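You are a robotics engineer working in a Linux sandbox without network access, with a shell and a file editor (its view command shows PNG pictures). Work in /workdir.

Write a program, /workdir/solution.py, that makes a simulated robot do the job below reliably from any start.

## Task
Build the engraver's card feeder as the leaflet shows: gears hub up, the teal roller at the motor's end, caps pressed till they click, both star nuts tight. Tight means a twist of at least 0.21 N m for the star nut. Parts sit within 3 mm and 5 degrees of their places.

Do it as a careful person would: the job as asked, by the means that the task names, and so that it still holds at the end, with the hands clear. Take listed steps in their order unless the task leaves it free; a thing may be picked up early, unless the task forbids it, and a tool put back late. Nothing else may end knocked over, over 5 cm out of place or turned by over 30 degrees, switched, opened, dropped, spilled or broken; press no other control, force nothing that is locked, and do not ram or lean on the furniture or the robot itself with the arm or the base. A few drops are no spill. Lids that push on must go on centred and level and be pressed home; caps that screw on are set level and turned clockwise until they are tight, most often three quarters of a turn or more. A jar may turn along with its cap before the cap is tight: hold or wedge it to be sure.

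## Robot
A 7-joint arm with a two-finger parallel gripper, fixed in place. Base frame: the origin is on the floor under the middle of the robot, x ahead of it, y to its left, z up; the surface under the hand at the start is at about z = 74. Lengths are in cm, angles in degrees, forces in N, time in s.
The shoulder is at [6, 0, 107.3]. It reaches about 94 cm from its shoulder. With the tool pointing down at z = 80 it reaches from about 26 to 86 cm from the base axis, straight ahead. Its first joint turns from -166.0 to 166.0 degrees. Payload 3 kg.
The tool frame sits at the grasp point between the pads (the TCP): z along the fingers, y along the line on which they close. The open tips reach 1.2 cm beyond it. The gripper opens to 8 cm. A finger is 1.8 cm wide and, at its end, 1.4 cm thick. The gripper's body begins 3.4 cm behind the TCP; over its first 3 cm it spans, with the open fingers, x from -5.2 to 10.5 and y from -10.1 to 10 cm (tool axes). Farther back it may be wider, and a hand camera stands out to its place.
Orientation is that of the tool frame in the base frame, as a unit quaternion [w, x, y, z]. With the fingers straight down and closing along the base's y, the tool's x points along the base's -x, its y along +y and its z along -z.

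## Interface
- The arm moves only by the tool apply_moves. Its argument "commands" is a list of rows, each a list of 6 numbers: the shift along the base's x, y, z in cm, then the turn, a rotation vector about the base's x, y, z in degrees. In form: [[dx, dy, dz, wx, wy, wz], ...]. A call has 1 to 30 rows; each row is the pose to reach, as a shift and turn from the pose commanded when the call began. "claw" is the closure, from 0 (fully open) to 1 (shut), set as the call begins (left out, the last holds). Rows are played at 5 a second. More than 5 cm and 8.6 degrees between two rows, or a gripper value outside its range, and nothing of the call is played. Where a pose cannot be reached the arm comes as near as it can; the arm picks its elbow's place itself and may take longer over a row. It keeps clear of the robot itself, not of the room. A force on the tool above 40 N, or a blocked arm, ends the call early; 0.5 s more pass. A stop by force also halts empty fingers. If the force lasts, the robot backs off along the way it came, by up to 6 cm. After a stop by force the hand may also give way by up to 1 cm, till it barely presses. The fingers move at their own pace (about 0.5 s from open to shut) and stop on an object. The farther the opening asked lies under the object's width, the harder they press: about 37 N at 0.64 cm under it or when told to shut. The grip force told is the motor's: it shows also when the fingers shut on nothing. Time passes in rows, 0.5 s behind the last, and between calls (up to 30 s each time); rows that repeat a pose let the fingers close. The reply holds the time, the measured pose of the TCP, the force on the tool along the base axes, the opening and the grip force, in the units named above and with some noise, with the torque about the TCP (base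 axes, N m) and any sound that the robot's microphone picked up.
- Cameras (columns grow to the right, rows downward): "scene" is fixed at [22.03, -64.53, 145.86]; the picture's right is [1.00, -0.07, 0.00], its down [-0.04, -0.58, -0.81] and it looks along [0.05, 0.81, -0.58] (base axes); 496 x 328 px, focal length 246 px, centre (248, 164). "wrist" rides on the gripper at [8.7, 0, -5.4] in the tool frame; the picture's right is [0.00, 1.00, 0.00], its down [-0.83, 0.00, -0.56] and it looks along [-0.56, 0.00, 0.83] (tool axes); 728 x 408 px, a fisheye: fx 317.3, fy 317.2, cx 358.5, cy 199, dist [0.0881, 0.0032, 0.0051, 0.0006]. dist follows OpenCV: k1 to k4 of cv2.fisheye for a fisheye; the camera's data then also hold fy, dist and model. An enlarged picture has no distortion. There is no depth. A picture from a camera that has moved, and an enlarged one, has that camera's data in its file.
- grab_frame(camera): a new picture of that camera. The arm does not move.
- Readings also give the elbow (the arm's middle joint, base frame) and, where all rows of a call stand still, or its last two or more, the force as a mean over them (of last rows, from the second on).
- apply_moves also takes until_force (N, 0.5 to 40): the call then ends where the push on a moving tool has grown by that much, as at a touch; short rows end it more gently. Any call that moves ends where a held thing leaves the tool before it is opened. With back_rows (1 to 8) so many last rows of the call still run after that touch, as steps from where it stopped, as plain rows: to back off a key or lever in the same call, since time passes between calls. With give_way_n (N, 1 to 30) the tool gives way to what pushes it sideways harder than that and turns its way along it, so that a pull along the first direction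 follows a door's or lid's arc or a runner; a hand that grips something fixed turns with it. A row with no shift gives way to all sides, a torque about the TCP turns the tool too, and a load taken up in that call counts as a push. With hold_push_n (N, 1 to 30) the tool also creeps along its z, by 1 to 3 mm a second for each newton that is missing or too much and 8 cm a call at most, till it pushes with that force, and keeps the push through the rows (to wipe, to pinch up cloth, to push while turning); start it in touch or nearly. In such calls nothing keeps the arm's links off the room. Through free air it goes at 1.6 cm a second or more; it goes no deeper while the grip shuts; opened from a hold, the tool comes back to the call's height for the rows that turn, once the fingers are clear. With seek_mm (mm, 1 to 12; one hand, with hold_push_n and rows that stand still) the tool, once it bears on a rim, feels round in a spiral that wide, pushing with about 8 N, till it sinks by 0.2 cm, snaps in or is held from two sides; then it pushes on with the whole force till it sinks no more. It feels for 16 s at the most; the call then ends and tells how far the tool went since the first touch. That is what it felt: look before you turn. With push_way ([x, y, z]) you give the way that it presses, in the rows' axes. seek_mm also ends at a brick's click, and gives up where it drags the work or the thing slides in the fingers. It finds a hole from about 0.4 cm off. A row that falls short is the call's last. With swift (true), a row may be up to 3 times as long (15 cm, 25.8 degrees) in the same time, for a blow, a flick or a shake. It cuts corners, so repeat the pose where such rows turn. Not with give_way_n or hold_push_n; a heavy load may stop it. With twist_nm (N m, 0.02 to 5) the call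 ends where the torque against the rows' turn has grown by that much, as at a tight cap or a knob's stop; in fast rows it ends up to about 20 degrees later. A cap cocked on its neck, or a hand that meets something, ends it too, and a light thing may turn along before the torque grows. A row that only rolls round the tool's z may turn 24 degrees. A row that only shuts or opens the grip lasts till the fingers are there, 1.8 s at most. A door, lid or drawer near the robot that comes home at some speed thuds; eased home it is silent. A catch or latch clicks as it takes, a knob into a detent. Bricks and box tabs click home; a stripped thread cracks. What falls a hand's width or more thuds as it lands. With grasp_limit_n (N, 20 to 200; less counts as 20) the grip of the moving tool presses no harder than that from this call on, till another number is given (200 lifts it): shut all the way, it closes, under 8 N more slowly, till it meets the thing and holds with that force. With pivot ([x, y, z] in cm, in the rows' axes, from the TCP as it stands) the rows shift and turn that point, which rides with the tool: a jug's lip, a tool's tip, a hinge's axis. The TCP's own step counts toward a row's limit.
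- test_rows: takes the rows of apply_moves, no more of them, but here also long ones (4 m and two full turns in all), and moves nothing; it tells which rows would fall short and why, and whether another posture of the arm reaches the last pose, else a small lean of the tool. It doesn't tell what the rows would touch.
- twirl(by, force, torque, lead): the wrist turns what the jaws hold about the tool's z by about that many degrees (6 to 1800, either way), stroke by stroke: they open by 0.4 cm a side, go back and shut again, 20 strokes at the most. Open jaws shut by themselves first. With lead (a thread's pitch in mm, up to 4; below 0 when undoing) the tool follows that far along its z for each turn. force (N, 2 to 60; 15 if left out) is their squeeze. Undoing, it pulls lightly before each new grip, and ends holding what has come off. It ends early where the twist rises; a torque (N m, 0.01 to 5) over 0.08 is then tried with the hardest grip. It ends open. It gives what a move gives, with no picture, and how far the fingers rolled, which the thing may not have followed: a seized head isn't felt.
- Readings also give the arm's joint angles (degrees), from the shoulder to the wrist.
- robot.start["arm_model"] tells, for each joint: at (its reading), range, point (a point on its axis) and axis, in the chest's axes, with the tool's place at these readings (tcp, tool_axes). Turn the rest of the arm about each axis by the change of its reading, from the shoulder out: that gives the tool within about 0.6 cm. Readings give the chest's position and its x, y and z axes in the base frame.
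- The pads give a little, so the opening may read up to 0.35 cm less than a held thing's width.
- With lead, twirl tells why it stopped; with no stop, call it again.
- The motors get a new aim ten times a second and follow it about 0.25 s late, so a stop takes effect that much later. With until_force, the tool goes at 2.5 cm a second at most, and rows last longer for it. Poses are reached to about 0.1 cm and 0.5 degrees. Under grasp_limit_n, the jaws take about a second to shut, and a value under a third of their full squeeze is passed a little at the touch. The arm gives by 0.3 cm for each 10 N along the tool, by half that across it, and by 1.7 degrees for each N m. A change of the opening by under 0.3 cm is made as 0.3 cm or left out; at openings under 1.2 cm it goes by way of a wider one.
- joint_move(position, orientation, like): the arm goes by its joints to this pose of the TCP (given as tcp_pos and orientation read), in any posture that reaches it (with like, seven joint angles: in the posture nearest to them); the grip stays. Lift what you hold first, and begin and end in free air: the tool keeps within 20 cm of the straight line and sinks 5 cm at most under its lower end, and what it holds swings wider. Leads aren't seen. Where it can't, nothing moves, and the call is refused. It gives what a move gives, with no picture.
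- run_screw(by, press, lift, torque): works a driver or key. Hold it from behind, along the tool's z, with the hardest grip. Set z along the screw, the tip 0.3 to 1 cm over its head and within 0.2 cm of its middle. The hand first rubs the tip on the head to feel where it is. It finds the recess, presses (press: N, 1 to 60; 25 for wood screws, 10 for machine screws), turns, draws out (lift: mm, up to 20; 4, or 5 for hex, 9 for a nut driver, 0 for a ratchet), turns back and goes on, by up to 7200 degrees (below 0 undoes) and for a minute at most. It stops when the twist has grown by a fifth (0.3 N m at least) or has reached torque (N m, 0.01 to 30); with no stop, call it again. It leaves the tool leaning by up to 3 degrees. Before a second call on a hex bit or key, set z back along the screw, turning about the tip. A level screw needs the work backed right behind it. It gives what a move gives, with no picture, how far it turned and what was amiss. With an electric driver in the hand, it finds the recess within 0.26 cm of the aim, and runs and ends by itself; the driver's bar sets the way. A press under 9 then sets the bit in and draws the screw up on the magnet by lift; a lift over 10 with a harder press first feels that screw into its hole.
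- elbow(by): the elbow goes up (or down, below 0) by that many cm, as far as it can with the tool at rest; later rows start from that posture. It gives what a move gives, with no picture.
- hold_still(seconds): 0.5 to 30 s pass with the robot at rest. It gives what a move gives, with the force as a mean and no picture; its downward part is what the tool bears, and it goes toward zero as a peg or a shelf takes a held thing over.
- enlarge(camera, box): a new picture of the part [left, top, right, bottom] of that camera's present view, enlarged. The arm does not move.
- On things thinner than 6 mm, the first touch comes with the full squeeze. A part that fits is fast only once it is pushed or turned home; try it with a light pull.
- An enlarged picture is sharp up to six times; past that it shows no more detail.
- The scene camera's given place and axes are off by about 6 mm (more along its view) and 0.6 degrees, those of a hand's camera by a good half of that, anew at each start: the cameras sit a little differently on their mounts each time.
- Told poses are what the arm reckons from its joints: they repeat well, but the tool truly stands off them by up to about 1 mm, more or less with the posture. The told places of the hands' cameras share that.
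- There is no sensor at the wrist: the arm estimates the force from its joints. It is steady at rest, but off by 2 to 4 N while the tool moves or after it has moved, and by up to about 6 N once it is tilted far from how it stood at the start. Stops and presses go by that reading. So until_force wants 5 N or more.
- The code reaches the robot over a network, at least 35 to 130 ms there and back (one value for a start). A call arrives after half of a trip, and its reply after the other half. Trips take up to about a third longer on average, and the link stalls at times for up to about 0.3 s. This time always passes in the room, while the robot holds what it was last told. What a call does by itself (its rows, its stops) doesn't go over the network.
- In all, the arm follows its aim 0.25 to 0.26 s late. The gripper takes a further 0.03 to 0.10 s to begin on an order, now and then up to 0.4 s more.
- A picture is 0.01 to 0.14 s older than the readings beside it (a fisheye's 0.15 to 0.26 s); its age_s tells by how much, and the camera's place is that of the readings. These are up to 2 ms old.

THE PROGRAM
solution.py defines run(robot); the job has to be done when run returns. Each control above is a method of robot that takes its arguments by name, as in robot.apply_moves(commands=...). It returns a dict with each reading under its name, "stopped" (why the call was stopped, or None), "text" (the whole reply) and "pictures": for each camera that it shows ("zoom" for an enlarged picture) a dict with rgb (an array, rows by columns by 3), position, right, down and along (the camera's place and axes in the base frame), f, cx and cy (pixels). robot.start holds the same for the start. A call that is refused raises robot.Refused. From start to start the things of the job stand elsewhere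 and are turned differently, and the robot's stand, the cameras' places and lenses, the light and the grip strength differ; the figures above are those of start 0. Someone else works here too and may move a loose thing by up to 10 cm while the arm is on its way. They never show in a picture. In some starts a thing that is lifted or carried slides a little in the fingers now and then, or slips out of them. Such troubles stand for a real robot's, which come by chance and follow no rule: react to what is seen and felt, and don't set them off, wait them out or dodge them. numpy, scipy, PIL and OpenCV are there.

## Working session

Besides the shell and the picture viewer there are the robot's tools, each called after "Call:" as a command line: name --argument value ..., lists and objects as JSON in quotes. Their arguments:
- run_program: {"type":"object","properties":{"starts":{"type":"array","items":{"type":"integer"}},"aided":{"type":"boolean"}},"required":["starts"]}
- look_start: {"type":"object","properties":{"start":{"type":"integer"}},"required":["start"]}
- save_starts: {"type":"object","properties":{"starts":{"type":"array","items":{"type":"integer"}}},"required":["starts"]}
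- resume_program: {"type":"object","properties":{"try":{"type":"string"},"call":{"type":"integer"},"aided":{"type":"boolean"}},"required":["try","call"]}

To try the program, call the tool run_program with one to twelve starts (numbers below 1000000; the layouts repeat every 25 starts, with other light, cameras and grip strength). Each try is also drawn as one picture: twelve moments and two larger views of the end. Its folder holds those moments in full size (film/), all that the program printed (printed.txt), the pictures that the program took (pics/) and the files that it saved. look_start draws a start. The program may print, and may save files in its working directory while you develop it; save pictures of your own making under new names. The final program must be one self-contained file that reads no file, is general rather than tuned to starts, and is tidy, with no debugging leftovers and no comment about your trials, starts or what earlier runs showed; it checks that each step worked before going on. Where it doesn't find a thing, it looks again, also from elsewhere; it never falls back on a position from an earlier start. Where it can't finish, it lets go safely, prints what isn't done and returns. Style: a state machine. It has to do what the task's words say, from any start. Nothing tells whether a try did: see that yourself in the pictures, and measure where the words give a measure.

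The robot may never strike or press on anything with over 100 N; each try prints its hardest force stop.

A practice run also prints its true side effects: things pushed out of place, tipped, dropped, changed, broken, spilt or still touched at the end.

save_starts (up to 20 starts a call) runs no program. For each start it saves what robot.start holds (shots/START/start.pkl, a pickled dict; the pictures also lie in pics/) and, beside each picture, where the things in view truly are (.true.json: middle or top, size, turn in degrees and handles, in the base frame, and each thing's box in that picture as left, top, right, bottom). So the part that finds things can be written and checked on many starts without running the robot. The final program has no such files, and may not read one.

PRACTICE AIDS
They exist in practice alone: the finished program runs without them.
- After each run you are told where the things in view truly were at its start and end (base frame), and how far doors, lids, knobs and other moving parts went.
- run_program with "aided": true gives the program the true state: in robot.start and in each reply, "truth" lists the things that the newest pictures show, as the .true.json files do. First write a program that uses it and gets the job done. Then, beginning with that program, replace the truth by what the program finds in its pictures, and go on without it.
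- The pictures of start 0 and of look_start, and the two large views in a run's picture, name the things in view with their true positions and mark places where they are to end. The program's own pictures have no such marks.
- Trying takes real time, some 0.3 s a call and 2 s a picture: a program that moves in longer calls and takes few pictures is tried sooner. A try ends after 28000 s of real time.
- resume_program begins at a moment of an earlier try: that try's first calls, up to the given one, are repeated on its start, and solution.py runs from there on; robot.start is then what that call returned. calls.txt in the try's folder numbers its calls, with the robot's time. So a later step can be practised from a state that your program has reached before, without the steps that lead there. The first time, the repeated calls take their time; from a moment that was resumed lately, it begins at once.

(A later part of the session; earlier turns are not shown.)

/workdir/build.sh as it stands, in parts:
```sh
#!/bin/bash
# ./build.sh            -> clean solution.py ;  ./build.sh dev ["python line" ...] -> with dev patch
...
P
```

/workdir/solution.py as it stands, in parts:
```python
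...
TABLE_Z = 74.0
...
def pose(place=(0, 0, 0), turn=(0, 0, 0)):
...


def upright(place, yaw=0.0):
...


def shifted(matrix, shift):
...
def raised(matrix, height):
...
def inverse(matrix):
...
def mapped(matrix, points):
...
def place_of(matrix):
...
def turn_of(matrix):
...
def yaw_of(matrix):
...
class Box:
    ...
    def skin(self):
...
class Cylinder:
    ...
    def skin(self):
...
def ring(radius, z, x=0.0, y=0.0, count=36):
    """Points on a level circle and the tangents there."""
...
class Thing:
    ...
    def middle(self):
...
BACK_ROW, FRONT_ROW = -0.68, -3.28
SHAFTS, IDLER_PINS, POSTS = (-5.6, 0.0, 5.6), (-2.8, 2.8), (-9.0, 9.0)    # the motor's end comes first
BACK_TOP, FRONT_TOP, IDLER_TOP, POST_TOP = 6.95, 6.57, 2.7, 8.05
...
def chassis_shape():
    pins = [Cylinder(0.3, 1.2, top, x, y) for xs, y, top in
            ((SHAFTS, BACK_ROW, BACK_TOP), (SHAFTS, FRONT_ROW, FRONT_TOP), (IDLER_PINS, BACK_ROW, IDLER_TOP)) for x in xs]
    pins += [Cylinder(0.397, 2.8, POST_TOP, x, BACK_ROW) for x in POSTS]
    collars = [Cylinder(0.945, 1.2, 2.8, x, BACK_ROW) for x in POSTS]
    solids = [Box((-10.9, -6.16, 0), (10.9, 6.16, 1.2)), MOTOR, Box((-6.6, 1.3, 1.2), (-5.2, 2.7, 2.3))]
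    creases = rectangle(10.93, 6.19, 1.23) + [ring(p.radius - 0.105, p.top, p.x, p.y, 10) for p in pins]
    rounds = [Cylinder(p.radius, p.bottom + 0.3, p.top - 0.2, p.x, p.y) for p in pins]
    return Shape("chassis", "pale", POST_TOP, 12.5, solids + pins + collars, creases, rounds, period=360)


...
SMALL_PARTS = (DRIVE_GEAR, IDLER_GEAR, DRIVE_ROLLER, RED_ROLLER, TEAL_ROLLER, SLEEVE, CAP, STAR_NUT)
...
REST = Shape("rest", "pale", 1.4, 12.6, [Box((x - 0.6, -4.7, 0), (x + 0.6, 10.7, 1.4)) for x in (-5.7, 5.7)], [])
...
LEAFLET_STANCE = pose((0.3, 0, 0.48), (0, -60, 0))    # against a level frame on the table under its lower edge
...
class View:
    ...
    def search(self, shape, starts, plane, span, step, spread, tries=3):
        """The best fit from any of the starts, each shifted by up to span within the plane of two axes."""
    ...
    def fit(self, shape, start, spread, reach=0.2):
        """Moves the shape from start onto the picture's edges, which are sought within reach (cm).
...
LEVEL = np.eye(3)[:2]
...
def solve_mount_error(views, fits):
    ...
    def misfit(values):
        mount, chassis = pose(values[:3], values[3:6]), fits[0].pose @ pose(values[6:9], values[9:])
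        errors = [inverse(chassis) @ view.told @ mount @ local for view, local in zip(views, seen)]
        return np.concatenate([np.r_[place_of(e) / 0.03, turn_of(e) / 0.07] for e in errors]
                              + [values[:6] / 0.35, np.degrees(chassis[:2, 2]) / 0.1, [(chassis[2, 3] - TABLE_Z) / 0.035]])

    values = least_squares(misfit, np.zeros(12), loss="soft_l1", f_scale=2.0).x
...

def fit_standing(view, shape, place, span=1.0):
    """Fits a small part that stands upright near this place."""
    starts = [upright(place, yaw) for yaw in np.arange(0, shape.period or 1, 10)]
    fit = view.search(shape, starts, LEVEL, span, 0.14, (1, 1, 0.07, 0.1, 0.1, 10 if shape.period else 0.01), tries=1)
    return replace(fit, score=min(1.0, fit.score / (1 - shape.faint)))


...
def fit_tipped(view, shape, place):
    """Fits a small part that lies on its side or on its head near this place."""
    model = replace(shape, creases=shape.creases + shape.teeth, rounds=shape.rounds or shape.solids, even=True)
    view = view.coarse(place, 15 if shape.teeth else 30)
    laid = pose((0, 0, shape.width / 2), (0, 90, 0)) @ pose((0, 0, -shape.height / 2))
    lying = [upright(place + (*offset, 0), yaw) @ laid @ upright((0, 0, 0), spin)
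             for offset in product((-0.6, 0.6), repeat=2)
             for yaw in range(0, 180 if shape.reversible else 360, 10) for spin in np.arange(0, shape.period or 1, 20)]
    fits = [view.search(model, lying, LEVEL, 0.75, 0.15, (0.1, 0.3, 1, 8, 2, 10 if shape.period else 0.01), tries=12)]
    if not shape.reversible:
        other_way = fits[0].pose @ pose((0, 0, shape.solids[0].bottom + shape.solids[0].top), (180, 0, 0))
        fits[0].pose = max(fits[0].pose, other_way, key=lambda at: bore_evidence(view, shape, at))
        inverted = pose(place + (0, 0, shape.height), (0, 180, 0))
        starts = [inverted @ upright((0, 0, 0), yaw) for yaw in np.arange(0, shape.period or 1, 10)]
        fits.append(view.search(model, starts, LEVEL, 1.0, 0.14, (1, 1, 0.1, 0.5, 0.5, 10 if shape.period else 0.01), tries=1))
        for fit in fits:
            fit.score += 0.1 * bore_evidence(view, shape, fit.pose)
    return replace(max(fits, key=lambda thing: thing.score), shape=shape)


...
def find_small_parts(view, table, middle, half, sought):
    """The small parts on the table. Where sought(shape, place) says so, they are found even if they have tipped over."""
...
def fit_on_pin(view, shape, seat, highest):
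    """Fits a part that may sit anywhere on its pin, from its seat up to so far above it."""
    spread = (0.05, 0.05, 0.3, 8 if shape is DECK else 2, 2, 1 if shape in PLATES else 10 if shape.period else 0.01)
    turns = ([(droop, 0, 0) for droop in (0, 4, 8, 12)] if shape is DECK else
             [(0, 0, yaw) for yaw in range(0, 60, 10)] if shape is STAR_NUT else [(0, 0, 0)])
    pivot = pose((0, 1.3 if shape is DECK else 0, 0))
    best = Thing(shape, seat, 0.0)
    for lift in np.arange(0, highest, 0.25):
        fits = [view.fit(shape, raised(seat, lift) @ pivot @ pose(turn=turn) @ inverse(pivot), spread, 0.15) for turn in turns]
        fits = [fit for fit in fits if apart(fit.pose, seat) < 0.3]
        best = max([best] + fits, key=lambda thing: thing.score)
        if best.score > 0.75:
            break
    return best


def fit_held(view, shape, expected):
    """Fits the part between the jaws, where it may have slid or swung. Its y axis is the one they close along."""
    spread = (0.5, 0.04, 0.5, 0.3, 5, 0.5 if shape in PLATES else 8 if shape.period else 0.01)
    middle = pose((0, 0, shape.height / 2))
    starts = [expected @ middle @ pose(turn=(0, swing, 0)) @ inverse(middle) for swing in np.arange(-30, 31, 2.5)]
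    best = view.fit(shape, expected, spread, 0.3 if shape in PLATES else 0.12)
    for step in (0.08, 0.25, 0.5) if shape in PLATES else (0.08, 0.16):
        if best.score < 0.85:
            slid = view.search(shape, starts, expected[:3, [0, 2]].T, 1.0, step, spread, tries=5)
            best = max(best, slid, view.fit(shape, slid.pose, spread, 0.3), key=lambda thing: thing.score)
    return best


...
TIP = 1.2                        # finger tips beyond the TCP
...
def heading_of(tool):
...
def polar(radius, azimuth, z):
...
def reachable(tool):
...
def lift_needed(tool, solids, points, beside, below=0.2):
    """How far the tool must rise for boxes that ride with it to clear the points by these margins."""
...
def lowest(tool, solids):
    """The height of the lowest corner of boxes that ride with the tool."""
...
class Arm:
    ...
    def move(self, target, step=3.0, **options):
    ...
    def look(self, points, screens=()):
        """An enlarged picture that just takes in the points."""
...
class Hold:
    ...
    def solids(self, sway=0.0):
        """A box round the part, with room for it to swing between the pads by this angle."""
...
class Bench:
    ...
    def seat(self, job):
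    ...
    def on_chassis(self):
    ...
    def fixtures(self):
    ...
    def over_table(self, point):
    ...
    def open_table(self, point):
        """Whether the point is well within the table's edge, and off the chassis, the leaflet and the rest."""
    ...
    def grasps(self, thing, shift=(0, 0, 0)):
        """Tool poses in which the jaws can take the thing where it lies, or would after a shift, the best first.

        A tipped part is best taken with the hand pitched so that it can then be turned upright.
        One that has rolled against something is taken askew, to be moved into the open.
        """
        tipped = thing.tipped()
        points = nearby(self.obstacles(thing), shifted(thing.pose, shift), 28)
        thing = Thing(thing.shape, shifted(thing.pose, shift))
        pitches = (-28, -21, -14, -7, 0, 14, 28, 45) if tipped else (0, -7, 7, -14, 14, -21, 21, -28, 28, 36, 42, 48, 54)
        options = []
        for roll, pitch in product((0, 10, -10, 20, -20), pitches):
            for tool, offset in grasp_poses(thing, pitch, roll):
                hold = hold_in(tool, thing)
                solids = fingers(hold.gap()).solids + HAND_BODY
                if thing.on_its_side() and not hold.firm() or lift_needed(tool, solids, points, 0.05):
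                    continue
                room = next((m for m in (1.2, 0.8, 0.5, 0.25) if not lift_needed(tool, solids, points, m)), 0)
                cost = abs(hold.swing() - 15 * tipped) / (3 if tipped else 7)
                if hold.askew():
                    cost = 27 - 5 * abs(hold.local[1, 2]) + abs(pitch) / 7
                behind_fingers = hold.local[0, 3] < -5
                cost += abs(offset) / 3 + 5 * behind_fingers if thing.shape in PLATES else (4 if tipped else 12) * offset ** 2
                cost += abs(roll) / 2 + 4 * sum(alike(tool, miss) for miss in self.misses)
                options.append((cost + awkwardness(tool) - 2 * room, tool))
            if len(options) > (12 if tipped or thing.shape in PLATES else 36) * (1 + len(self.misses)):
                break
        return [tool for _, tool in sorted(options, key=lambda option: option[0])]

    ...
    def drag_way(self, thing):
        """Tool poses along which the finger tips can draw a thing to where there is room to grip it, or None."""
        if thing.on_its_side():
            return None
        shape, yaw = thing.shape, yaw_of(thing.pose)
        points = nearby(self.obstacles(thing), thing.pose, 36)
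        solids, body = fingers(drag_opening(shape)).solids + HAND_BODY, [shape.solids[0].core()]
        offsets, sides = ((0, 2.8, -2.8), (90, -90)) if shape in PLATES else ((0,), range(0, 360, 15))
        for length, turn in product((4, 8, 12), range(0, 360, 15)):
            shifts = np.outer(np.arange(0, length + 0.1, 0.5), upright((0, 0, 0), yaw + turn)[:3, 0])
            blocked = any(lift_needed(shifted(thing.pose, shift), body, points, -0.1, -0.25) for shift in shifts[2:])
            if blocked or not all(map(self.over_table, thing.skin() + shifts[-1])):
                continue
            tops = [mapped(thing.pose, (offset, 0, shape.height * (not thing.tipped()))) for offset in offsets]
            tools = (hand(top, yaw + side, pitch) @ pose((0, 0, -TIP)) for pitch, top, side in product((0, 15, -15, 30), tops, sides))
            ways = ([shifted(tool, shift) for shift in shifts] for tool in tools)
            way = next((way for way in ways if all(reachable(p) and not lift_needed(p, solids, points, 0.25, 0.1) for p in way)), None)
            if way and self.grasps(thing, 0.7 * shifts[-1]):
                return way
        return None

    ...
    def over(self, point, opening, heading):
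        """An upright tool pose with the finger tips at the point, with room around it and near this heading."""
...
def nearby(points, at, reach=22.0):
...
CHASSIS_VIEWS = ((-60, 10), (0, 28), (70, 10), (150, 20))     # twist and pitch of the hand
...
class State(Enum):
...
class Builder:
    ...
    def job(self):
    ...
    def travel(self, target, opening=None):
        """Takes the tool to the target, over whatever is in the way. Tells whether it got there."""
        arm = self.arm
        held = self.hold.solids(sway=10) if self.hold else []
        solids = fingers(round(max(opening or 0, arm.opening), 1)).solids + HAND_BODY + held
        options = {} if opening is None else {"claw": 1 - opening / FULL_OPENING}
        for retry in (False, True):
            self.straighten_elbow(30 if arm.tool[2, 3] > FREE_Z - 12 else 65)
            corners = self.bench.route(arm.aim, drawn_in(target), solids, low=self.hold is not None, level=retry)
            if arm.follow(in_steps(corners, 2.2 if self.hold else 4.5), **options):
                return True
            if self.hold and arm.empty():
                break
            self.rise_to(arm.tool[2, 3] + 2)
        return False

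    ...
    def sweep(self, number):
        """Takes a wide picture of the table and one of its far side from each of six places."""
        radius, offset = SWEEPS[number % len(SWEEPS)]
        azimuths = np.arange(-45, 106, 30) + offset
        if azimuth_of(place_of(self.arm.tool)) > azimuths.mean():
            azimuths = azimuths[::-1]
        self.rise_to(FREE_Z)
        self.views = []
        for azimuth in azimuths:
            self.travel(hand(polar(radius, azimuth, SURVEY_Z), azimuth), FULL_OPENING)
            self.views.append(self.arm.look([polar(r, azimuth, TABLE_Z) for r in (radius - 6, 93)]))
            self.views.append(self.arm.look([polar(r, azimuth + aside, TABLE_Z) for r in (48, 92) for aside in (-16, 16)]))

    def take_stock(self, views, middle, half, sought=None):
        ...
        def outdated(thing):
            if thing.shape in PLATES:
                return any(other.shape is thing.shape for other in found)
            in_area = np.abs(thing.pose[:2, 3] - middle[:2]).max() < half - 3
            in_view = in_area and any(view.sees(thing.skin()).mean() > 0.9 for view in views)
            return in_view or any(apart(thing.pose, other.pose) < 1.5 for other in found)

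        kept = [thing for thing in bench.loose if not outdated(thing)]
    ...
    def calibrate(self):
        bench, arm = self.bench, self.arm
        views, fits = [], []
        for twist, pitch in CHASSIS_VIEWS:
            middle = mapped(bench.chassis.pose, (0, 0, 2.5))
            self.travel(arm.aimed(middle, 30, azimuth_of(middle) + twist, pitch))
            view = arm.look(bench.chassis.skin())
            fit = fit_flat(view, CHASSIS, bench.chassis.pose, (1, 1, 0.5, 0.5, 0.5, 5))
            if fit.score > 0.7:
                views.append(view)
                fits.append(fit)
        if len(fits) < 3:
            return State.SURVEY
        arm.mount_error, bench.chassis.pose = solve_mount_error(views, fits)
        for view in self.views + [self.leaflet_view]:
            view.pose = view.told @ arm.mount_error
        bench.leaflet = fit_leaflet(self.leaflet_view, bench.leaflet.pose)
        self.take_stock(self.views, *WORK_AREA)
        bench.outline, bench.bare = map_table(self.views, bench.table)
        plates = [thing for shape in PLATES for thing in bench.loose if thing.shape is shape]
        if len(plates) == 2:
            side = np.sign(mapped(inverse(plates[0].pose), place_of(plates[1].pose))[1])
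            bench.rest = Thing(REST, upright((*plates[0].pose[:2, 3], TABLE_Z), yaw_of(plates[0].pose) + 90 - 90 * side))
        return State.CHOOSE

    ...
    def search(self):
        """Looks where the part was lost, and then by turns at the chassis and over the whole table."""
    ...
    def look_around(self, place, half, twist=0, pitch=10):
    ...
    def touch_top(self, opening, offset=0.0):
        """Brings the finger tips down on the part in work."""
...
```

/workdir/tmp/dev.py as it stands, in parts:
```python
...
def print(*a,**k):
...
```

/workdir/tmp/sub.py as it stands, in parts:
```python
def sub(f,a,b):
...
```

```bash
cd /workdir && awk '{ if (length($0)>130) print FNR": "length($0)": "$0 }' solution.py; python3 - <<'P'
import ast,collections
src=open('solution.py').read(); t=ast.parse(src)
names=collections.Counter()
for n in ast.walk(t):
    if isinstance(n,ast.Name) and isinstance(n.ctx,ast.Load): names[n.id]+=1
    if isinstance(n,ast.Attribute) and isinstance(n.ctx,ast.Load): names[n.attr]+=1
for n in ast.walk(t):
    if isinstance(n,(ast.FunctionDef,ast.ClassDef)) and not names[n.name]: print('unused def',n.name)
    if isinstance(n,ast.Name) and isinstance(n.ctx,ast.Store) and not names[n.id] and n.id!='_': print('unused',n.id,n.lineno)
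    if isinstance(n,ast.Attribute) and isinstance(n.ctx,ast.Store) and not names[n.attr]: print('unused attr',n.attr,n.lineno)
    if isinstance(n,ast.alias) and not names[n.asname or n.name]: print('unused import',n.name)
for f in ast.walk(t):
    if isinstance(f,ast.FunctionDef):
        loads={n.id for n in ast.walk(f) if isinstance(n,ast.Name) and isinstance(n.ctx,ast.Load)}
        for a in f.args.args:
            if a.arg not in loads and a.arg!='self': print('unused arg',f.name,a.arg)
        for n in ast.walk(f):
            if isinstance(n,ast.Name) and isinstance(n.ctx,ast.Store) and n.id not in loads and n.id!='_': print('unused local',f.name,n.id)
print(sum(len(l)>120 for l in src.splitlines()), 'lines over 120')
P
```

```text
1015: 131:             self.move(shifted(self.aim, start - (0, 0, min(depth, turned * per_degree)) - place_of(self.aim)), 0.3, until_force=10)
1048: 136:         ends = cv2.fisheye.distortPoints(np.array([[middle - (half, 0), middle + (half, 0)]]), matrix, np.array(lens["dist"], float))[0]
1196: 131:         lifts = np.array([max(lift_needed(p, solids, nearby(points, p), 1.2, 0.55), TABLE_Z + 1 - lowest(p, solids)) for p in way])
1251: 134:             tools = (hand(top, yaw + side, pitch) @ pose((0, 0, -TIP)) for pitch, top, side in product((0, 15, -15, 30), tops, sides))
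1253: 135:             way = next((way for way in ways if all(reachable(p) and not lift_needed(p, solids, points, 0.25, 0.1) for p in way)), None)
1446: 131:         plates = [find_plate(views, bench.table, shape, middle, half + 10, shape is sought) for shape in PLATES if shape in wanted]
1458: 136:         if sought in SMALL_PARTS and sum(thing.shape is sought and thing.score > 0.75 for thing in kept + found) < wanted.count(sought):
1617: 131:         if above and arm.move(raised(way[0], 0.8), 0.8, until_force=12) and not arm.move(raised(way[0], -0.6), 0.1, until_force=6):
1743: 132:             view = arm.look(np.r_[Thing(job.shape, seat).skin(), mapped(seat, ring(3, 1)[0])], bench.on_chassis() + [bench.chassis])
1756: 136:         proud = self.part.pose[2, 3] - bench.seat(job)[2, 3] > 0.22 + 0.05 * min(self.visits[State.PRESS] + self.visits[State.SCREW], 4)
unused def __str__
unused def __init__
unused def __init__
unused def __init__
unused def __init__
unused def __init__
unused def survey
unused def calibrate
unused def choose
unused def locate
unused def drag
unused def carry
unused def align
unused def thread
unused def screw
unused def release
unused def check
unused def press
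unused def tighten
34 lines over 120
```

```bash
cd /workdir && for f in src/*.py; do awk -v f=$f '{ if (length($0)>120) print f":"FNR":"$0 }' $f; done; cat tmp/sub.py; cat tmp/dev.py
```

```text
src/a_geom.py:274:            ((SHAFTS, BACK_ROW, BACK_TOP), (SHAFTS, FRONT_ROW, FRONT_TOP), (IDLER_PINS, BACK_ROW, IDLER_TOP)) for x in xs]
src/a_geom.py:292:            [ring(0.7, 0, count=48), ring(0.7, 1.2, count=48), ring(0.33, 0)], [Cylinder(0.7, 0, 1.2)], 0.35, reversible=False)
src/b_vision.py:75:            profile = profile + cv2.remap(self.smooth, spots, None, cv2.INTER_CUBIC, borderMode=cv2.BORDER_REPLICATE) / 3
src/b_vision.py:158:                              + [values[:6] / 0.35, np.degrees(chassis[:2, 2]) / 0.1, [(chassis[2, 3] - TABLE_Z) / 0.035]])
src/b_vision.py:245:                merit = merit + cv2.filter2D(mask.astype(np.float32), -1, (weight * kernel / kernel.sum()).astype(np.float32),
src/b_vision.py:299:    starts = [foot @ upright((0, aside, 0), turn) @ LEAFLET_STANCE for aside in (0, -6, 6) for turn in (0, -1, 1, -2, 2)]
src/b_vision.py:384:        fits.append(view.search(model, starts, LEVEL, 1.0, 0.14, (1, 1, 0.1, 0.5, 0.5, 10 if shape.period else 0.01), tries=1))
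src/b_vision.py:401:    """The small parts on the table. Where sought(shape, place) says so, they are found even if they have tipped over."""
src/b_vision.py:450:        if all(np.linalg.norm(thing.middle() - other.middle()) > max(1.3, other.shape.width / 2 + 0.4) for other in kept):
src/b_vision.py:463:        fits = [view.fit(shape, raised(seat, lift) @ pivot @ pose(turn=turn) @ inverse(pivot), spread, 0.15) for turn in turns]
src/c_arm.py:127:    marks = np.cumsum([0] + [max(np.linalg.norm(leg[:3]) / step, np.linalg.norm(leg[3:]) / turn_step, 1e-6) for leg in legs])
src/c_arm.py:197:            self.move(shifted(self.aim, start - (0, 0, min(depth, turned * per_degree)) - place_of(self.aim)), 0.3, until_force=10)
src/c_arm.py:230:        ends = cv2.fisheye.distortPoints(np.array([[middle - (half, 0), middle + (half, 0)]]), matrix, np.array(lens["dist"], float))[0]
src/c_arm.py:356:        taken = abs(x) < 11 and -4.5 < y < 11 or any(len(nearby(thing.skin(), pose(point), 0.5)) for thing in self.fixtures())
src/c_arm.py:378:        lifts = np.array([max(lift_needed(p, solids, nearby(points, p), 1.2, 0.55), TABLE_Z + 1 - lowest(p, solids)) for p in way])
src/c_arm.py:393:        pitches = (-28, -21, -14, -7, 0, 14, 28, 45) if tipped else (0, -7, 7, -14, 14, -21, 21, -28, 28, 36, 42, 48, 54)
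src/c_arm.py:406:                cost += abs(offset) / 3 + 5 * behind_fingers if thing.shape in PLATES else (4 if tipped else 12) * offset ** 2
src/c_arm.py:433:            tools = (hand(top, yaw + side, pitch) @ pose((0, 0, -TIP)) for pitch, top, side in product((0, 15, -15, 30), tops, sides))
src/c_arm.py:435:            way = next((way for way in ways if all(reachable(p) and not lift_needed(p, solids, points, 0.25, 0.1) for p in way)), None)
src/c_arm.py:499:                crowded = lift_needed(tool, hold.solids(), around, room, room) or lift_needed(tool, solids, around, 2.0, 2.0)
src/c_arm.py:500:                if reachable(tool) and not crowded and all(map(self.over_table, mapped(tool @ hold.local, hold.shape.skin))):
src/d_main.py:106:            self.views.append(self.arm.look([polar(r, azimuth + aside, TABLE_Z) for r in (48, 92) for aside in (-16, 16)]))
src/d_main.py:118:            found += find_small_parts(view, bench.table, *area, lambda shape, at: shape is sought and bench.open_table(at))
src/d_main.py:120:        plates = [find_plate(views, bench.table, shape, middle, half + 10, shape is sought) for shape in PLATES if shape in wanted]
src/d_main.py:132:        if sought in SMALL_PARTS and sum(thing.shape is sought and thing.score > 0.75 for thing in kept + found) < wanted.count(sought):
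src/d_main.py:190:        self.leaflet_view = self.arm.look(mapped(spot.pose, [(x, y, 0) for x in (-4, 30) for y in (-26, 26)]), [bench.chassis])
src/d_main.py:216:            bench.rest = Thing(REST, upright((*plates[0].pose[:2, 3], TABLE_Z), yaw_of(plates[0].pose) + 90 - 90 * side))
src/d_main.py:246:            self.look_around(place_of(self.bench.chassis.pose), 15, *CHASSIS_VIEWS[self.searches // 2 % len(CHASSIS_VIEWS)])
src/d_main.py:262:        others = [arm.aimed(middle, 26, azimuth_of(middle) + twist, pitch) for twist in (0, 60, -60, 120) for pitch in (30, 15)]
src/d_main.py:291:        if above and arm.move(raised(way[0], 0.8), 0.8, until_force=12) and not arm.move(raised(way[0], -0.6), 0.1, until_force=6):
src/d_main.py:417:            view = arm.look(np.r_[Thing(job.shape, seat).skin(), mapped(seat, ring(3, 1)[0])], bench.on_chassis() + [bench.chassis])
src/d_main.py:430:        proud = self.part.pose[2, 3] - bench.seat(job)[2, 3] > 0.22 + 0.05 * min(self.visits[State.PRESS] + self.visits[State.SCREW], 4)
src/d_main.py:448:        tool = self.bench.over(mapped(self.part.pose, (offset, 0, self.part.shape.height)), opening, heading_of(arm.tool))
src/d_main.py:460:            tool = self.touch_top(0.0, 2.8 * (-1) ** self.visits[State.PRESS]) if shape in PLATES else self.touch_top(1.1)
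def sub(f,a,b):
    f='/workdir/src/'+{'G':'a_geom','V':'b_vision','A':'c_arm','M':'d_main'}[f]+'.py'
    s=open(f).read(); assert s.count(a)==1,(f,a,s.count(a)); open(f,'w').write(s.replace(a,b))


# ================= dev
import pickle as _pk, time as _time
_print=print
def print(*a,**k):
    with open('log.txt','a') as f: _print(*a,file=f,**k)
_N=[0]; _G=[0]; _LAST=[None]; _B=[None]; _VERB=True
def _f(p): return f"[{p[0,3]:.2f} {p[1,3]:.2f} {p[2,3]:.2f}] yaw {yaw_of(p):.1f} lean {lean_of(p):.1f}"
_look=Arm.look
def look(self,points,screens=()):
    v=_look(self,points,screens); _N[0]+=1; v.n=_N[0]; return v
Arm.look=look
def _overlay(view,things,name):
    im=view.rgb[:,:,::-1].copy()
    for t in things:
        pts,tan=view.edges(t.shape,t.pose)
        if len(pts)==0: continue
        px,nm=view.normals(t.pose,pts,tan); off,w=view.find_edges(px,nm,3)
        for p,o,ww in zip(px,off,w): cv2.circle(im,(int(p[0]*16),int(p[1]*16)),20,(0,255,0) if ww>.5 and abs(o)<1.2 else (255,0,255),-1,cv2.LINE_AA,4)
    cv2.putText(im,f"{view.n} {name} "+" ".join(f"{t.score:.2f}" for t in things),(5,22),0,.7,(0,255,255),2)
    cv2.imwrite(f"ov_{view.n:03d}_{name}.jpg",im,[1,85])
_depth=[0]
def _wrap(fn,name):
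    def w(*a,**k):
        _depth[0]+=1
        try: r=fn(*a,**k)
        finally: _depth[0]-=1
        if _depth[0]==0:
            view=a[0][0] if isinstance(a[0],list) else a[0]
            ts=r if isinstance(r,list) else [r] if r else []
            if (not isinstance(a[0],list) or len(a[0])==1) and (ts or name not in('plate','top')): _overlay(view,ts,name)
            if name=='small' and len(ts)>4 and not any(t.tipped() for t in ts): pass
            elif name=='small': print(f"   v{view.n} small",", ".join(f"{t.shape.name[:7]} {t.score:.2f}"+(f" TIPPED {lean_of(t.pose):.0f}" if t.tipped() else "") for t in ts))
            else:
                for t in ts:
                    b=_B[0]; rel=''
                    if name=='held': rel=' local '+str(np.round(place_of(inverse(b.arm.tool)@t.pose),3))+' exp '+str(np.round(place_of(inverse(b.arm.tool)@a[2]),3))
                    elif name in('fit','pin'): rel=' moved '+str(np.round(place_of(inverse(a[2])@t.pose),3))+str(np.round(turn_of(inverse(a[2])@t.pose),2))
                    print(f"   v{view.n} {name} {t.shape.name} {t.score:.2f} {_f(t.pose)}{rel}")
        return r
    return w
View.fit=_wrap(View.fit,'fit'); fit_flat=_wrap(fit_flat,'flat'); fit_held=_wrap(fit_held,'held'); find_small_parts=_wrap(find_small_parts,'small'); find_plate=_wrap(find_plate,'plate'); fit_on_pin=_wrap(fit_on_pin,'pin'); fit_leaflet=_wrap(fit_leaflet,'leaflet'); find_on_top=_wrap(find_on_top,'top')
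class _Spy:
    def __init__(s,r): s.r=r; s.start=r.start; s.Refused=r.Refused; s.n=0
    def __getattr__(s,name):
        def call(**k):
            r=getattr(s.r,name)(**k); s.n+=1; _G[0]=max(_G[0],r.get('grip_force',0))
            if name not in('enlarge','hold_still','grab_frame','test_rows'):
                known=('t','tcp_pos','orientation','contact_force','wrist_torque','width','grip_force','joint angles','elbow','chest position','chest axes','pictures','text','truth','stopped','arm_model')
                ex={a:b for a,b in r.items() if a not in known and 'joints allow' not in a and not a.startswith('stopped') and a not in('mean force','stops so far')}
                o={a:(round(b,2) if isinstance(b,float) else b) for a,b in k.items() if a!='commands'}
                if _VERB or ex or r['stopped']:
                    q=r['joint angles']
                    print(f"  c{s.n} t{r['t']:.0f} {name[:5]} {len(k.get('commands',[]))} {o} -> {r['tcp_pos']} F{r['contact_force']} w{r['width']} g{r['grip_force']} q3 {q[2]:.0f} q7 {q[6]:.0f}",(r['stopped'] or '')[:70],ex or '',f"T{r['wrist_torque']}" if 'hold_push_n' in k else '')
            return r
        return call
def _snap(b,state,n):
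    sh=lambda t:None if t is None else (t.shape.name,t.pose,t.score)
    d=dict(state=state.name,call=n,mount=b.arm.mount,err=b.arm.mount_error,lens={k:v for k,v in b.arm.lens.items() if k!='rgb'},chassis=sh(b.bench.chassis),leaflet=sh(b.bench.leaflet),rest=sh(b.bench.rest),loose=[sh(t) for t in b.bench.loose],done=len(b.bench.fitted),n=_N[0],
           table=b.bench.table,outline=b.bench.outline,bare=b.bench.bare,part=sh(b.part),hold=b.hold and b.hold.local,target=b.target,last=b.last_place,aim=b.arm.aim,sounds=list(b.arm.sounds),ybt=b.yaw_before_twist)
    with open('snaps.pkl','ab') as f: _pk.dump(d,f)
_HOOK=lambda b:None; _EACH=lambda b,state:state; _RESUME=None; _STOP=99
def run(robot):
    spy=_Spy(robot); state=State.SURVEY; t0=_time.time()
    if _RESUME:
        d=_pk.loads(bytes.fromhex(_RESUME)); S={s.name:s for s in (*SMALL_PARTS,*PLATES,CHASSIS,REST,LEAFLET)}
        un=lambda t:None if t is None else Thing(S[t[0]],t[1],t[2])
        spy.start=dict(robot.start,pictures={'wrist':dict(d['lens'],rgb=np.zeros((408,728,3)))}); spy.n=d['call']; _N[0]=d['n']
    b=Builder(spy); _B[0]=b
    if _RESUME:
        b.arm.mount=d['mount']; b.arm.mount_error=d['err']; b.bench.chassis=un(d['chassis']); b.bench.leaflet=un(d['leaflet']); b.bench.rest=un(d['rest']); b.bench.loose=[un(t) for t in d['loose']]
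        b.bench.fitted=b.todo[:d['done']]; b.todo=b.todo[d['done']:]; state=State[d['state']]
        b.bench.table=d['table']; b.bench.outline=d.get('outline',np.float32([[-99,-99],[99,-99],[99,99],[-99,99]])); b.bench.bare=d['bare']; b.part=un(d['part']); b.target=d['target']; b.last_place=d['last']; b.arm.aim=d['aim']; b.arm.sounds=d['sounds']; b.yaw_before_twist=d['ybt']
        b.hold=None if d['hold'] is None else Hold(b.job.shape,d['hold'])
        b.part=next((t for t in b.bench.loose if b.part and np.allclose(t.pose,b.part.pose)),b.part)
        state=_HOOK(b) or state
    trail=[]
    while state is not State.FINISH:
        state=_EACH(b,state)
        if state is State.FINISH: break
        _snap(b,state,spy.n)
        if state is State.CHOOSE and len(b.bench.fitted)>=_STOP: break
        print(f"{state.name} {b.job if b.todo and state is State.CHOOSE else ''} c{spy.n}")
        prev=state; done=len(b.bench.fitted); trail.append(state.name[:3] if state.name not in('SEARCH','SET_DOWN') else f"{state.name}@{spy.n}")
        try: state=b.step(state)
        except Exception:
            import traceback; print(traceback.format_exc()); print('## CRASH',' '.join(trail)); return
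        if len(b.bench.fitted)>done:
            t=' '.join(trail); trail=[]
            for nominal in ('SUR CAL ','CHO LOC GRA CAR ALI THR REL CHE PRE CHE','CHO LOC GRA CAR ALI THR REL CHE','CHO LOC GRA CAR ALI THR SCR CHE TIG CHE TIG CHE'):
                if t.startswith(nominal) and (nominal[0]=='S' or t==nominal and ('PRE' not in t or b.bench.fitted[-1].shape is CAP)): t=t[len(nominal):]
            if t: print('##',done+1,b.bench.fitted[-1].shape.name,f'c{spy.n}:',t)
        if prev is State.CALIBRATE and state is State.CHOOSE:
            print('mount',np.round(place_of(b.arm.mount_error),3),np.round(turn_of(b.arm.mount_error),3),'chassis',_f(b.bench.chassis.pose),'leaflet',b.bench.leaflet and (_f(b.bench.leaflet.pose),b.bench.leaflet.score),'bare',len(b.bench.bare))
            print('loose',len(b.bench.loose),[(t.shape.name,np.round(place_of(t.pose),1).tolist()) for t in b.bench.loose])
            have,want=Counter(t.shape.name for t in b.bench.loose),Counter(j.shape.name for j in b.todo)
            if have!=want or b.bench.leaflet.score<.9 or _STOP==0: print('## survey missing',dict(want-have),'extra',dict(have-want),'leaflet',round(b.bench.leaflet.score,2),'low',[(t.shape.name,round(t.score,2)) for t in b.bench.loose if t.score<.85])
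    if _STOP==99: b.finish()
    print('## END done',len(b.bench.fitted),'calls',spy.n,'real',round(_time.time()-t0),'grip',_G[0],' '.join(trail))
```

```bash
cd /workdir/tmp && cat > e40.py <<'P'
from sub import sub
sub('G','''    pins = [Cylinder(0.3, 1.2, top, x, y) for xs, y, top in
            ((SHAFTS, BACK_ROW, BACK_TOP), (SHAFTS, FRONT_ROW, FRONT_TOP), (IDLER_PINS, BACK_ROW, IDLER_TOP)) for x in xs]
''','''    rows = (SHAFTS, BACK_ROW, BACK_TOP), (SHAFTS, FRONT_ROW, FRONT_TOP), (IDLER_PINS, BACK_ROW, IDLER_TOP)
    pins = [Cylinder(0.3, 1.2, top, x, y) for xs, y, top in rows for x in xs]
''')
sub('G','''ring(0.33, 0)], [Cylinder(0.7, 0, 1.2)], 0.35, reversible=False)''','''ring(0.33, 0)],
            [Cylinder(0.7, 0, 1.2)], 0.35, reversible=False)''')
sub('V','''            profile = profile + cv2.remap(self.smooth, spots, None, cv2.INTER_CUBIC, borderMode=cv2.BORDER_REPLICATE) / 3''',
'''            profile += cv2.remap(self.smooth, spots, None, cv2.INTER_CUBIC, borderMode=cv2.BORDER_REPLICATE) / 3''')
sub('V','''        return np.concatenate([np.r_[place_of(e) / 0.03, turn_of(e) / 0.07] for e in errors]
                              + [values[:6] / 0.35, np.degrees(chassis[:2, 2]) / 0.1, [(chassis[2, 3] - TABLE_Z) / 0.035]])
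''','''        off_table = np.r_[np.degrees(chassis[:2, 2]) / 0.1, (chassis[2, 3] - TABLE_Z) / 0.035]
        unsteady = [np.r_[place_of(error) / 0.03, turn_of(error) / 0.07] for error in errors]
        return np.concatenate(unsteady + [values[:6] / 0.35, off_table])
''')
sub('V','''                merit = merit + cv2.filter2D(mask.astype(np.float32), -1, (weight * kernel / kernel.sum()).astype(np.float32),
                                             borderType=cv2.BORDER_CONSTANT)
''','''                kernel = (weight * kernel / kernel.sum()).astype(np.float32)
                merit += cv2.filter2D(mask.astype(np.float32), -1, kernel, borderType=cv2.BORDER_CONSTANT)
''')
sub('V','''@ LEAFLET_STANCE for aside in (0, -6, 6) for turn in (0, -1, 1, -2, 2)]''','''@ LEAFLET_STANCE
              for aside in (0, -6, 6) for turn in (0, -1, 1, -2, 2)]''')
sub('V','''    fits = [view.search(model, lying, LEVEL, 0.75, 0.15, (0.1, 0.3, 1, 8, 2, 10 if shape.period else 0.01), tries=12)]''',
'''    fits = [view.search(model, lying, LEVEL, 0.75, 0.15, (0.1, 0.3, 1, 8, 2, spin_spread(shape)), tries=12)]''')
sub('V','''        fits.append(view.search(model, starts, LEVEL, 1.0, 0.14, (1, 1, 0.1, 0.5, 0.5, 10 if shape.period else 0.01), tries=1))''',
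'''        fits.append(view.search(model, starts, LEVEL, 1.0, 0.14, (1, 1, 0.1, 0.5, 0.5, spin_spread(shape)), tries=1))''')
sub('V','''(1, 1, 0.07, 0.1, 0.1, 10 if shape.period else 0.01), tries=1)''','''(1, 1, 0.07, 0.1, 0.1, spin_spread(shape)), tries=1)''')
sub('V','''2, 1 if shape in PLATES else 10 if shape.period else 0.01)''','''2, 1 if shape in PLATES else spin_spread(shape))''')
sub('V','''0.5 if shape in PLATES else 8 if shape.period else 0.01)''','''0.5 if shape in PLATES else spin_spread(shape))''')
sub('V','''def fit_standing(view''','''def spin_spread(shape):
    """How far a fit may turn a small part about its bore. A round one shows nothing of that turn."""
    return 10 if shape.period else 0.01


def fit_standing(view''')
sub('V','''"""The small parts on the table. Where sought(shape, place) says so, they are found even if they have tipped over."""''',
'''"""The small parts on the table. Where sought(shape, place) says so, tipped ones are found too."""''')
sub('V','''        if all(np.linalg.norm(thing.middle() - other.middle()) > max(1.3, other.shape.width / 2 + 0.4) for other in kept):''',
'''        middle = thing.middle()
        if all(np.linalg.norm(middle - other.middle()) > max(1.3, other.shape.width / 2 + 0.4) for other in kept):''')
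sub('V','''        fits = [view.fit(shape, raised(seat, lift) @ pivot @ pose(turn=turn) @ inverse(pivot), spread, 0.15) for turn in turns]
''','''        starts = [raised(seat, lift) @ pivot @ pose(turn=turn) @ inverse(pivot) for turn in turns]
        fits = [view.fit(shape, start, spread, 0.15) for start in starts]
''')
sub('A','''    marks = np.cumsum([0] + [max(np.linalg.norm(leg[:3]) / step, np.linalg.norm(leg[3:]) / turn_step, 1e-6) for leg in legs])
''','''    lengths = [max(np.linalg.norm(leg[:3]) / step, np.linalg.norm(leg[3:]) / turn_step, 1e-6) for leg in legs]
    marks = np.cumsum([0] + lengths)
''')
sub('A','''            self.move(shifted(self.aim, start - (0, 0, min(depth, turned * per_degree)) - place_of(self.aim)), 0.3, until_force=10)
''','''            on_axis = start - (0, 0, min(depth, turned * per_degree))
            self.move(shifted(self.aim, on_axis - place_of(self.aim)), 0.3, until_force=10)
''')
sub('A','''        ends = cv2.fisheye.distortPoints(np.array([[middle - (half, 0), middle + (half, 0)]]), matrix, np.array(lens["dist"], float))[0]
''','''        ends = np.array([[middle - (half, 0), middle + (half, 0)]])
        ends = cv2.fisheye.distortPoints(ends, matrix, np.array(lens["dist"], float))[0]
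''')
sub('A','''        taken = abs(x) < 11 and -4.5 < y < 11 or any(len(nearby(thing.skin(), pose(point), 0.5)) for thing in self.fixtures())
        return not taken and self.over_table(point)
''','''        on_rest = abs(x) < 11 and -4.5 < y < 11
        on_fixture = any(len(nearby(thing.skin(), pose(point), 0.5)) for thing in self.fixtures())
        return not on_rest and not on_fixture and self.over_table(point)
''')
sub('A','''        lifts = np.array([max(lift_needed(p, solids, nearby(points, p), 1.2, 0.55), TABLE_Z + 1 - lowest(p, solids)) for p in way])
''','''        lifts = np.array([max(lift_needed(p, solids, nearby(points, p), 1.2, 0.55), TABLE_Z + 1 - lowest(p, solids))
                          for p in way])
''')
sub('A','''        pitches = (-28, -21, -14, -7, 0, 14, 28, 45) if tipped else (0, -7, 7, -14, 14, -21, 21, -28, 28, 36, 42, 48, 54)
''','''        pitches = ((-28, -21, -14, -7, 0, 14, 28, 45) if tipped else
                   (0, -7, 7, -14, 14, -21, 21, -28, 28, 36, 42, 48, 54))
''')
sub('A','''                behind_fingers = hold.local[0, 3] < -5
                cost += abs(offset) / 3 + 5 * behind_fingers if thing.shape in PLATES else (4 if tipped else 12) * offset ** 2
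''','''                if thing.shape in PLATES:
                    behind_fingers = hold.local[0, 3] < -5
                    cost += abs(offset) / 3 + 5 * behind_fingers
                else:
                    cost += (4 if tipped else 12) * offset ** 2
''')
sub('A','''        for length, turn in product((4, 8, 12), range(0, 360, 15)):''','''
        def free(tool):
            return reachable(tool) and not lift_needed(tool, solids, points, 0.25, 0.1)

        for length, turn in product((4, 8, 12), range(0, 360, 15)):''')
sub('A','''@ pose((0, 0, -TIP)) for pitch, top, side in product((0, 15, -15, 30), tops, sides))''','''@ pose((0, 0, -TIP))
                     for pitch, top, side in product((0, 15, -15, 30), tops, sides))''')
sub('A','''if all(reachable(p) and not lift_needed(p, solids, points, 0.25, 0.1) for p in way)), None)''','''if all(map(free, way))), None)''')
sub('A','''                crowded = lift_needed(tool, hold.solids(), around, room, room) or lift_needed(tool, solids, around, 2.0, 2.0)
                if reachable(tool) and not crowded and all(map(self.over_table, mapped(tool @ hold.local, hold.shape.skin))):
                    return tool
''','''                if lift_needed(tool, hold.solids(), around, room, room) or lift_needed(tool, solids, around, 2.0, 2.0):
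                    continue
                if reachable(tool) and all(map(self.over_table, mapped(tool @ hold.local, hold.shape.skin))):
                    return tool
''')
sub('M','''            self.views.append(self.arm.look([polar(r, azimuth, TABLE_Z) for r in (radius - 6, 93)]))
            self.views.append(self.arm.look([polar(r, azimuth + aside, TABLE_Z) for r in (48, 92) for aside in (-16, 16)]))
''','''            whole_depth = [polar(r, azimuth, TABLE_Z) for r in (radius - 6, 93)]
            far_side = [polar(r, azimuth + aside, TABLE_Z) for r in (48, 92) for aside in (-16, 16)]
            self.views += [self.arm.look(whole_depth), self.arm.look(far_side)]
''')
sub('M','''            found += find_small_parts(view, bench.table, *area, lambda shape, at: shape is sought and bench.open_table(at))
''','''            found += find_small_parts(view, bench.table, *area,
                                      lambda shape, place: shape is sought and bench.open_table(place))
''')
sub('M','''shape is sought) for shape in PLATES if shape in wanted]''','''shape is sought)
                  for shape in PLATES if shape in wanted]''')
sub('M','''        if sought in SMALL_PARTS and sum(thing.shape is sought and thing.score > 0.75 for thing in kept + found) < wanted.count(sought):
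''','''        at_hand = sum(thing.shape is sought and thing.score > 0.75 for thing in kept + found)
        if sought in SMALL_PARTS and at_hand < wanted.count(sought):
''')
sub('M','''        self.leaflet_view = self.arm.look(mapped(spot.pose, [(x, y, 0) for x in (-4, 30) for y in (-26, 26)]), [bench.chassis])
''','''        corners = mapped(spot.pose, [(x, y, 0) for x in (-4, 30) for y in (-26, 26)])
        self.leaflet_view = self.arm.look(corners, [bench.chassis])
''')
sub('M','''            side = np.sign(mapped(inverse(plates[0].pose), place_of(plates[1].pose))[1])
            bench.rest = Thing(REST, upright((*plates[0].pose[:2, 3], TABLE_Z), yaw_of(plates[0].pose) + 90 - 90 * side))
''','''            deck, bar = (thing.pose for thing in plates)
            side = np.sign(mapped(inverse(deck), place_of(bar))[1])
            bench.rest = Thing(REST, upright((*deck[:2, 3], TABLE_Z), yaw_of(deck) + 90 - 90 * side))
''')
sub('M','''            self.look_around(place_of(self.bench.chassis.pose), 15, *CHASSIS_VIEWS[self.searches // 2 % len(CHASSIS_VIEWS)])
''','''            twist, pitch = CHASSIS_VIEWS[self.searches // 2 % len(CHASSIS_VIEWS)]
            self.look_around(place_of(self.bench.chassis.pose), 15, twist, pitch)
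''')
sub('M','''+ twist, pitch) for twist in (0, 60, -60, 120) for pitch in (30, 15)]''','''+ twist, pitch)
                  for twist in (0, 60, -60, 120) for pitch in (30, 15)]''')
sub('M','''        if above and arm.move(raised(way[0], 0.8), 0.8, until_force=12) and not arm.move(raised(way[0], -0.6), 0.1, until_force=6):
''','''        close = above and arm.move(raised(way[0], 0.8), 0.8, until_force=12)
        touching = close and not arm.move(raised(way[0], -0.6), 0.1, until_force=6)
        if touching:
''')
sub('M','''            view = arm.look(np.r_[Thing(job.shape, seat).skin(), mapped(seat, ring(3, 1)[0])], bench.on_chassis() + [bench.chassis])
''','''            points = np.r_[Thing(job.shape, seat).skin(), mapped(seat, ring(3, 1)[0])]
            view = arm.look(points, bench.on_chassis() + [bench.chassis])
''')
sub('M','''        proud = self.part.pose[2, 3] - bench.seat(job)[2, 3] > 0.22 + 0.05 * min(self.visits[State.PRESS] + self.visits[State.SCREW], 4)
''','''        allowance = 0.22 + 0.05 * min(self.visits[State.PRESS] + self.visits[State.SCREW], 4)
        proud = self.part.pose[2, 3] - bench.seat(job)[2, 3] > allowance
''')
sub('M','''        arm = self.arm
        tool = self.bench.over(mapped(self.part.pose, (offset, 0, self.part.shape.height)), opening, heading_of(arm.tool))
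''','''        arm, top = self.arm, mapped(self.part.pose, (offset, 0, self.part.shape.height))
        tool = self.bench.over(top, opening, heading_of(arm.tool))
''')
sub('M','''            tool = self.touch_top(0.0, 2.8 * (-1) ** self.visits[State.PRESS]) if shape in PLATES else self.touch_top(1.1)
''','''            side = (-1) ** self.visits[State.PRESS]
            tool = self.touch_top(0.0, 2.8 * side) if shape in PLATES else self.touch_top(1.1)
''')
P
python3 e40.py && cd .. && ./build.sh && awk '{ if (length($0)>120) print FNR": "length($0)": "$0 }' solution.py; wc -l solution.py; python3 -c "import solution"
```

```text
1853 solution.py
```

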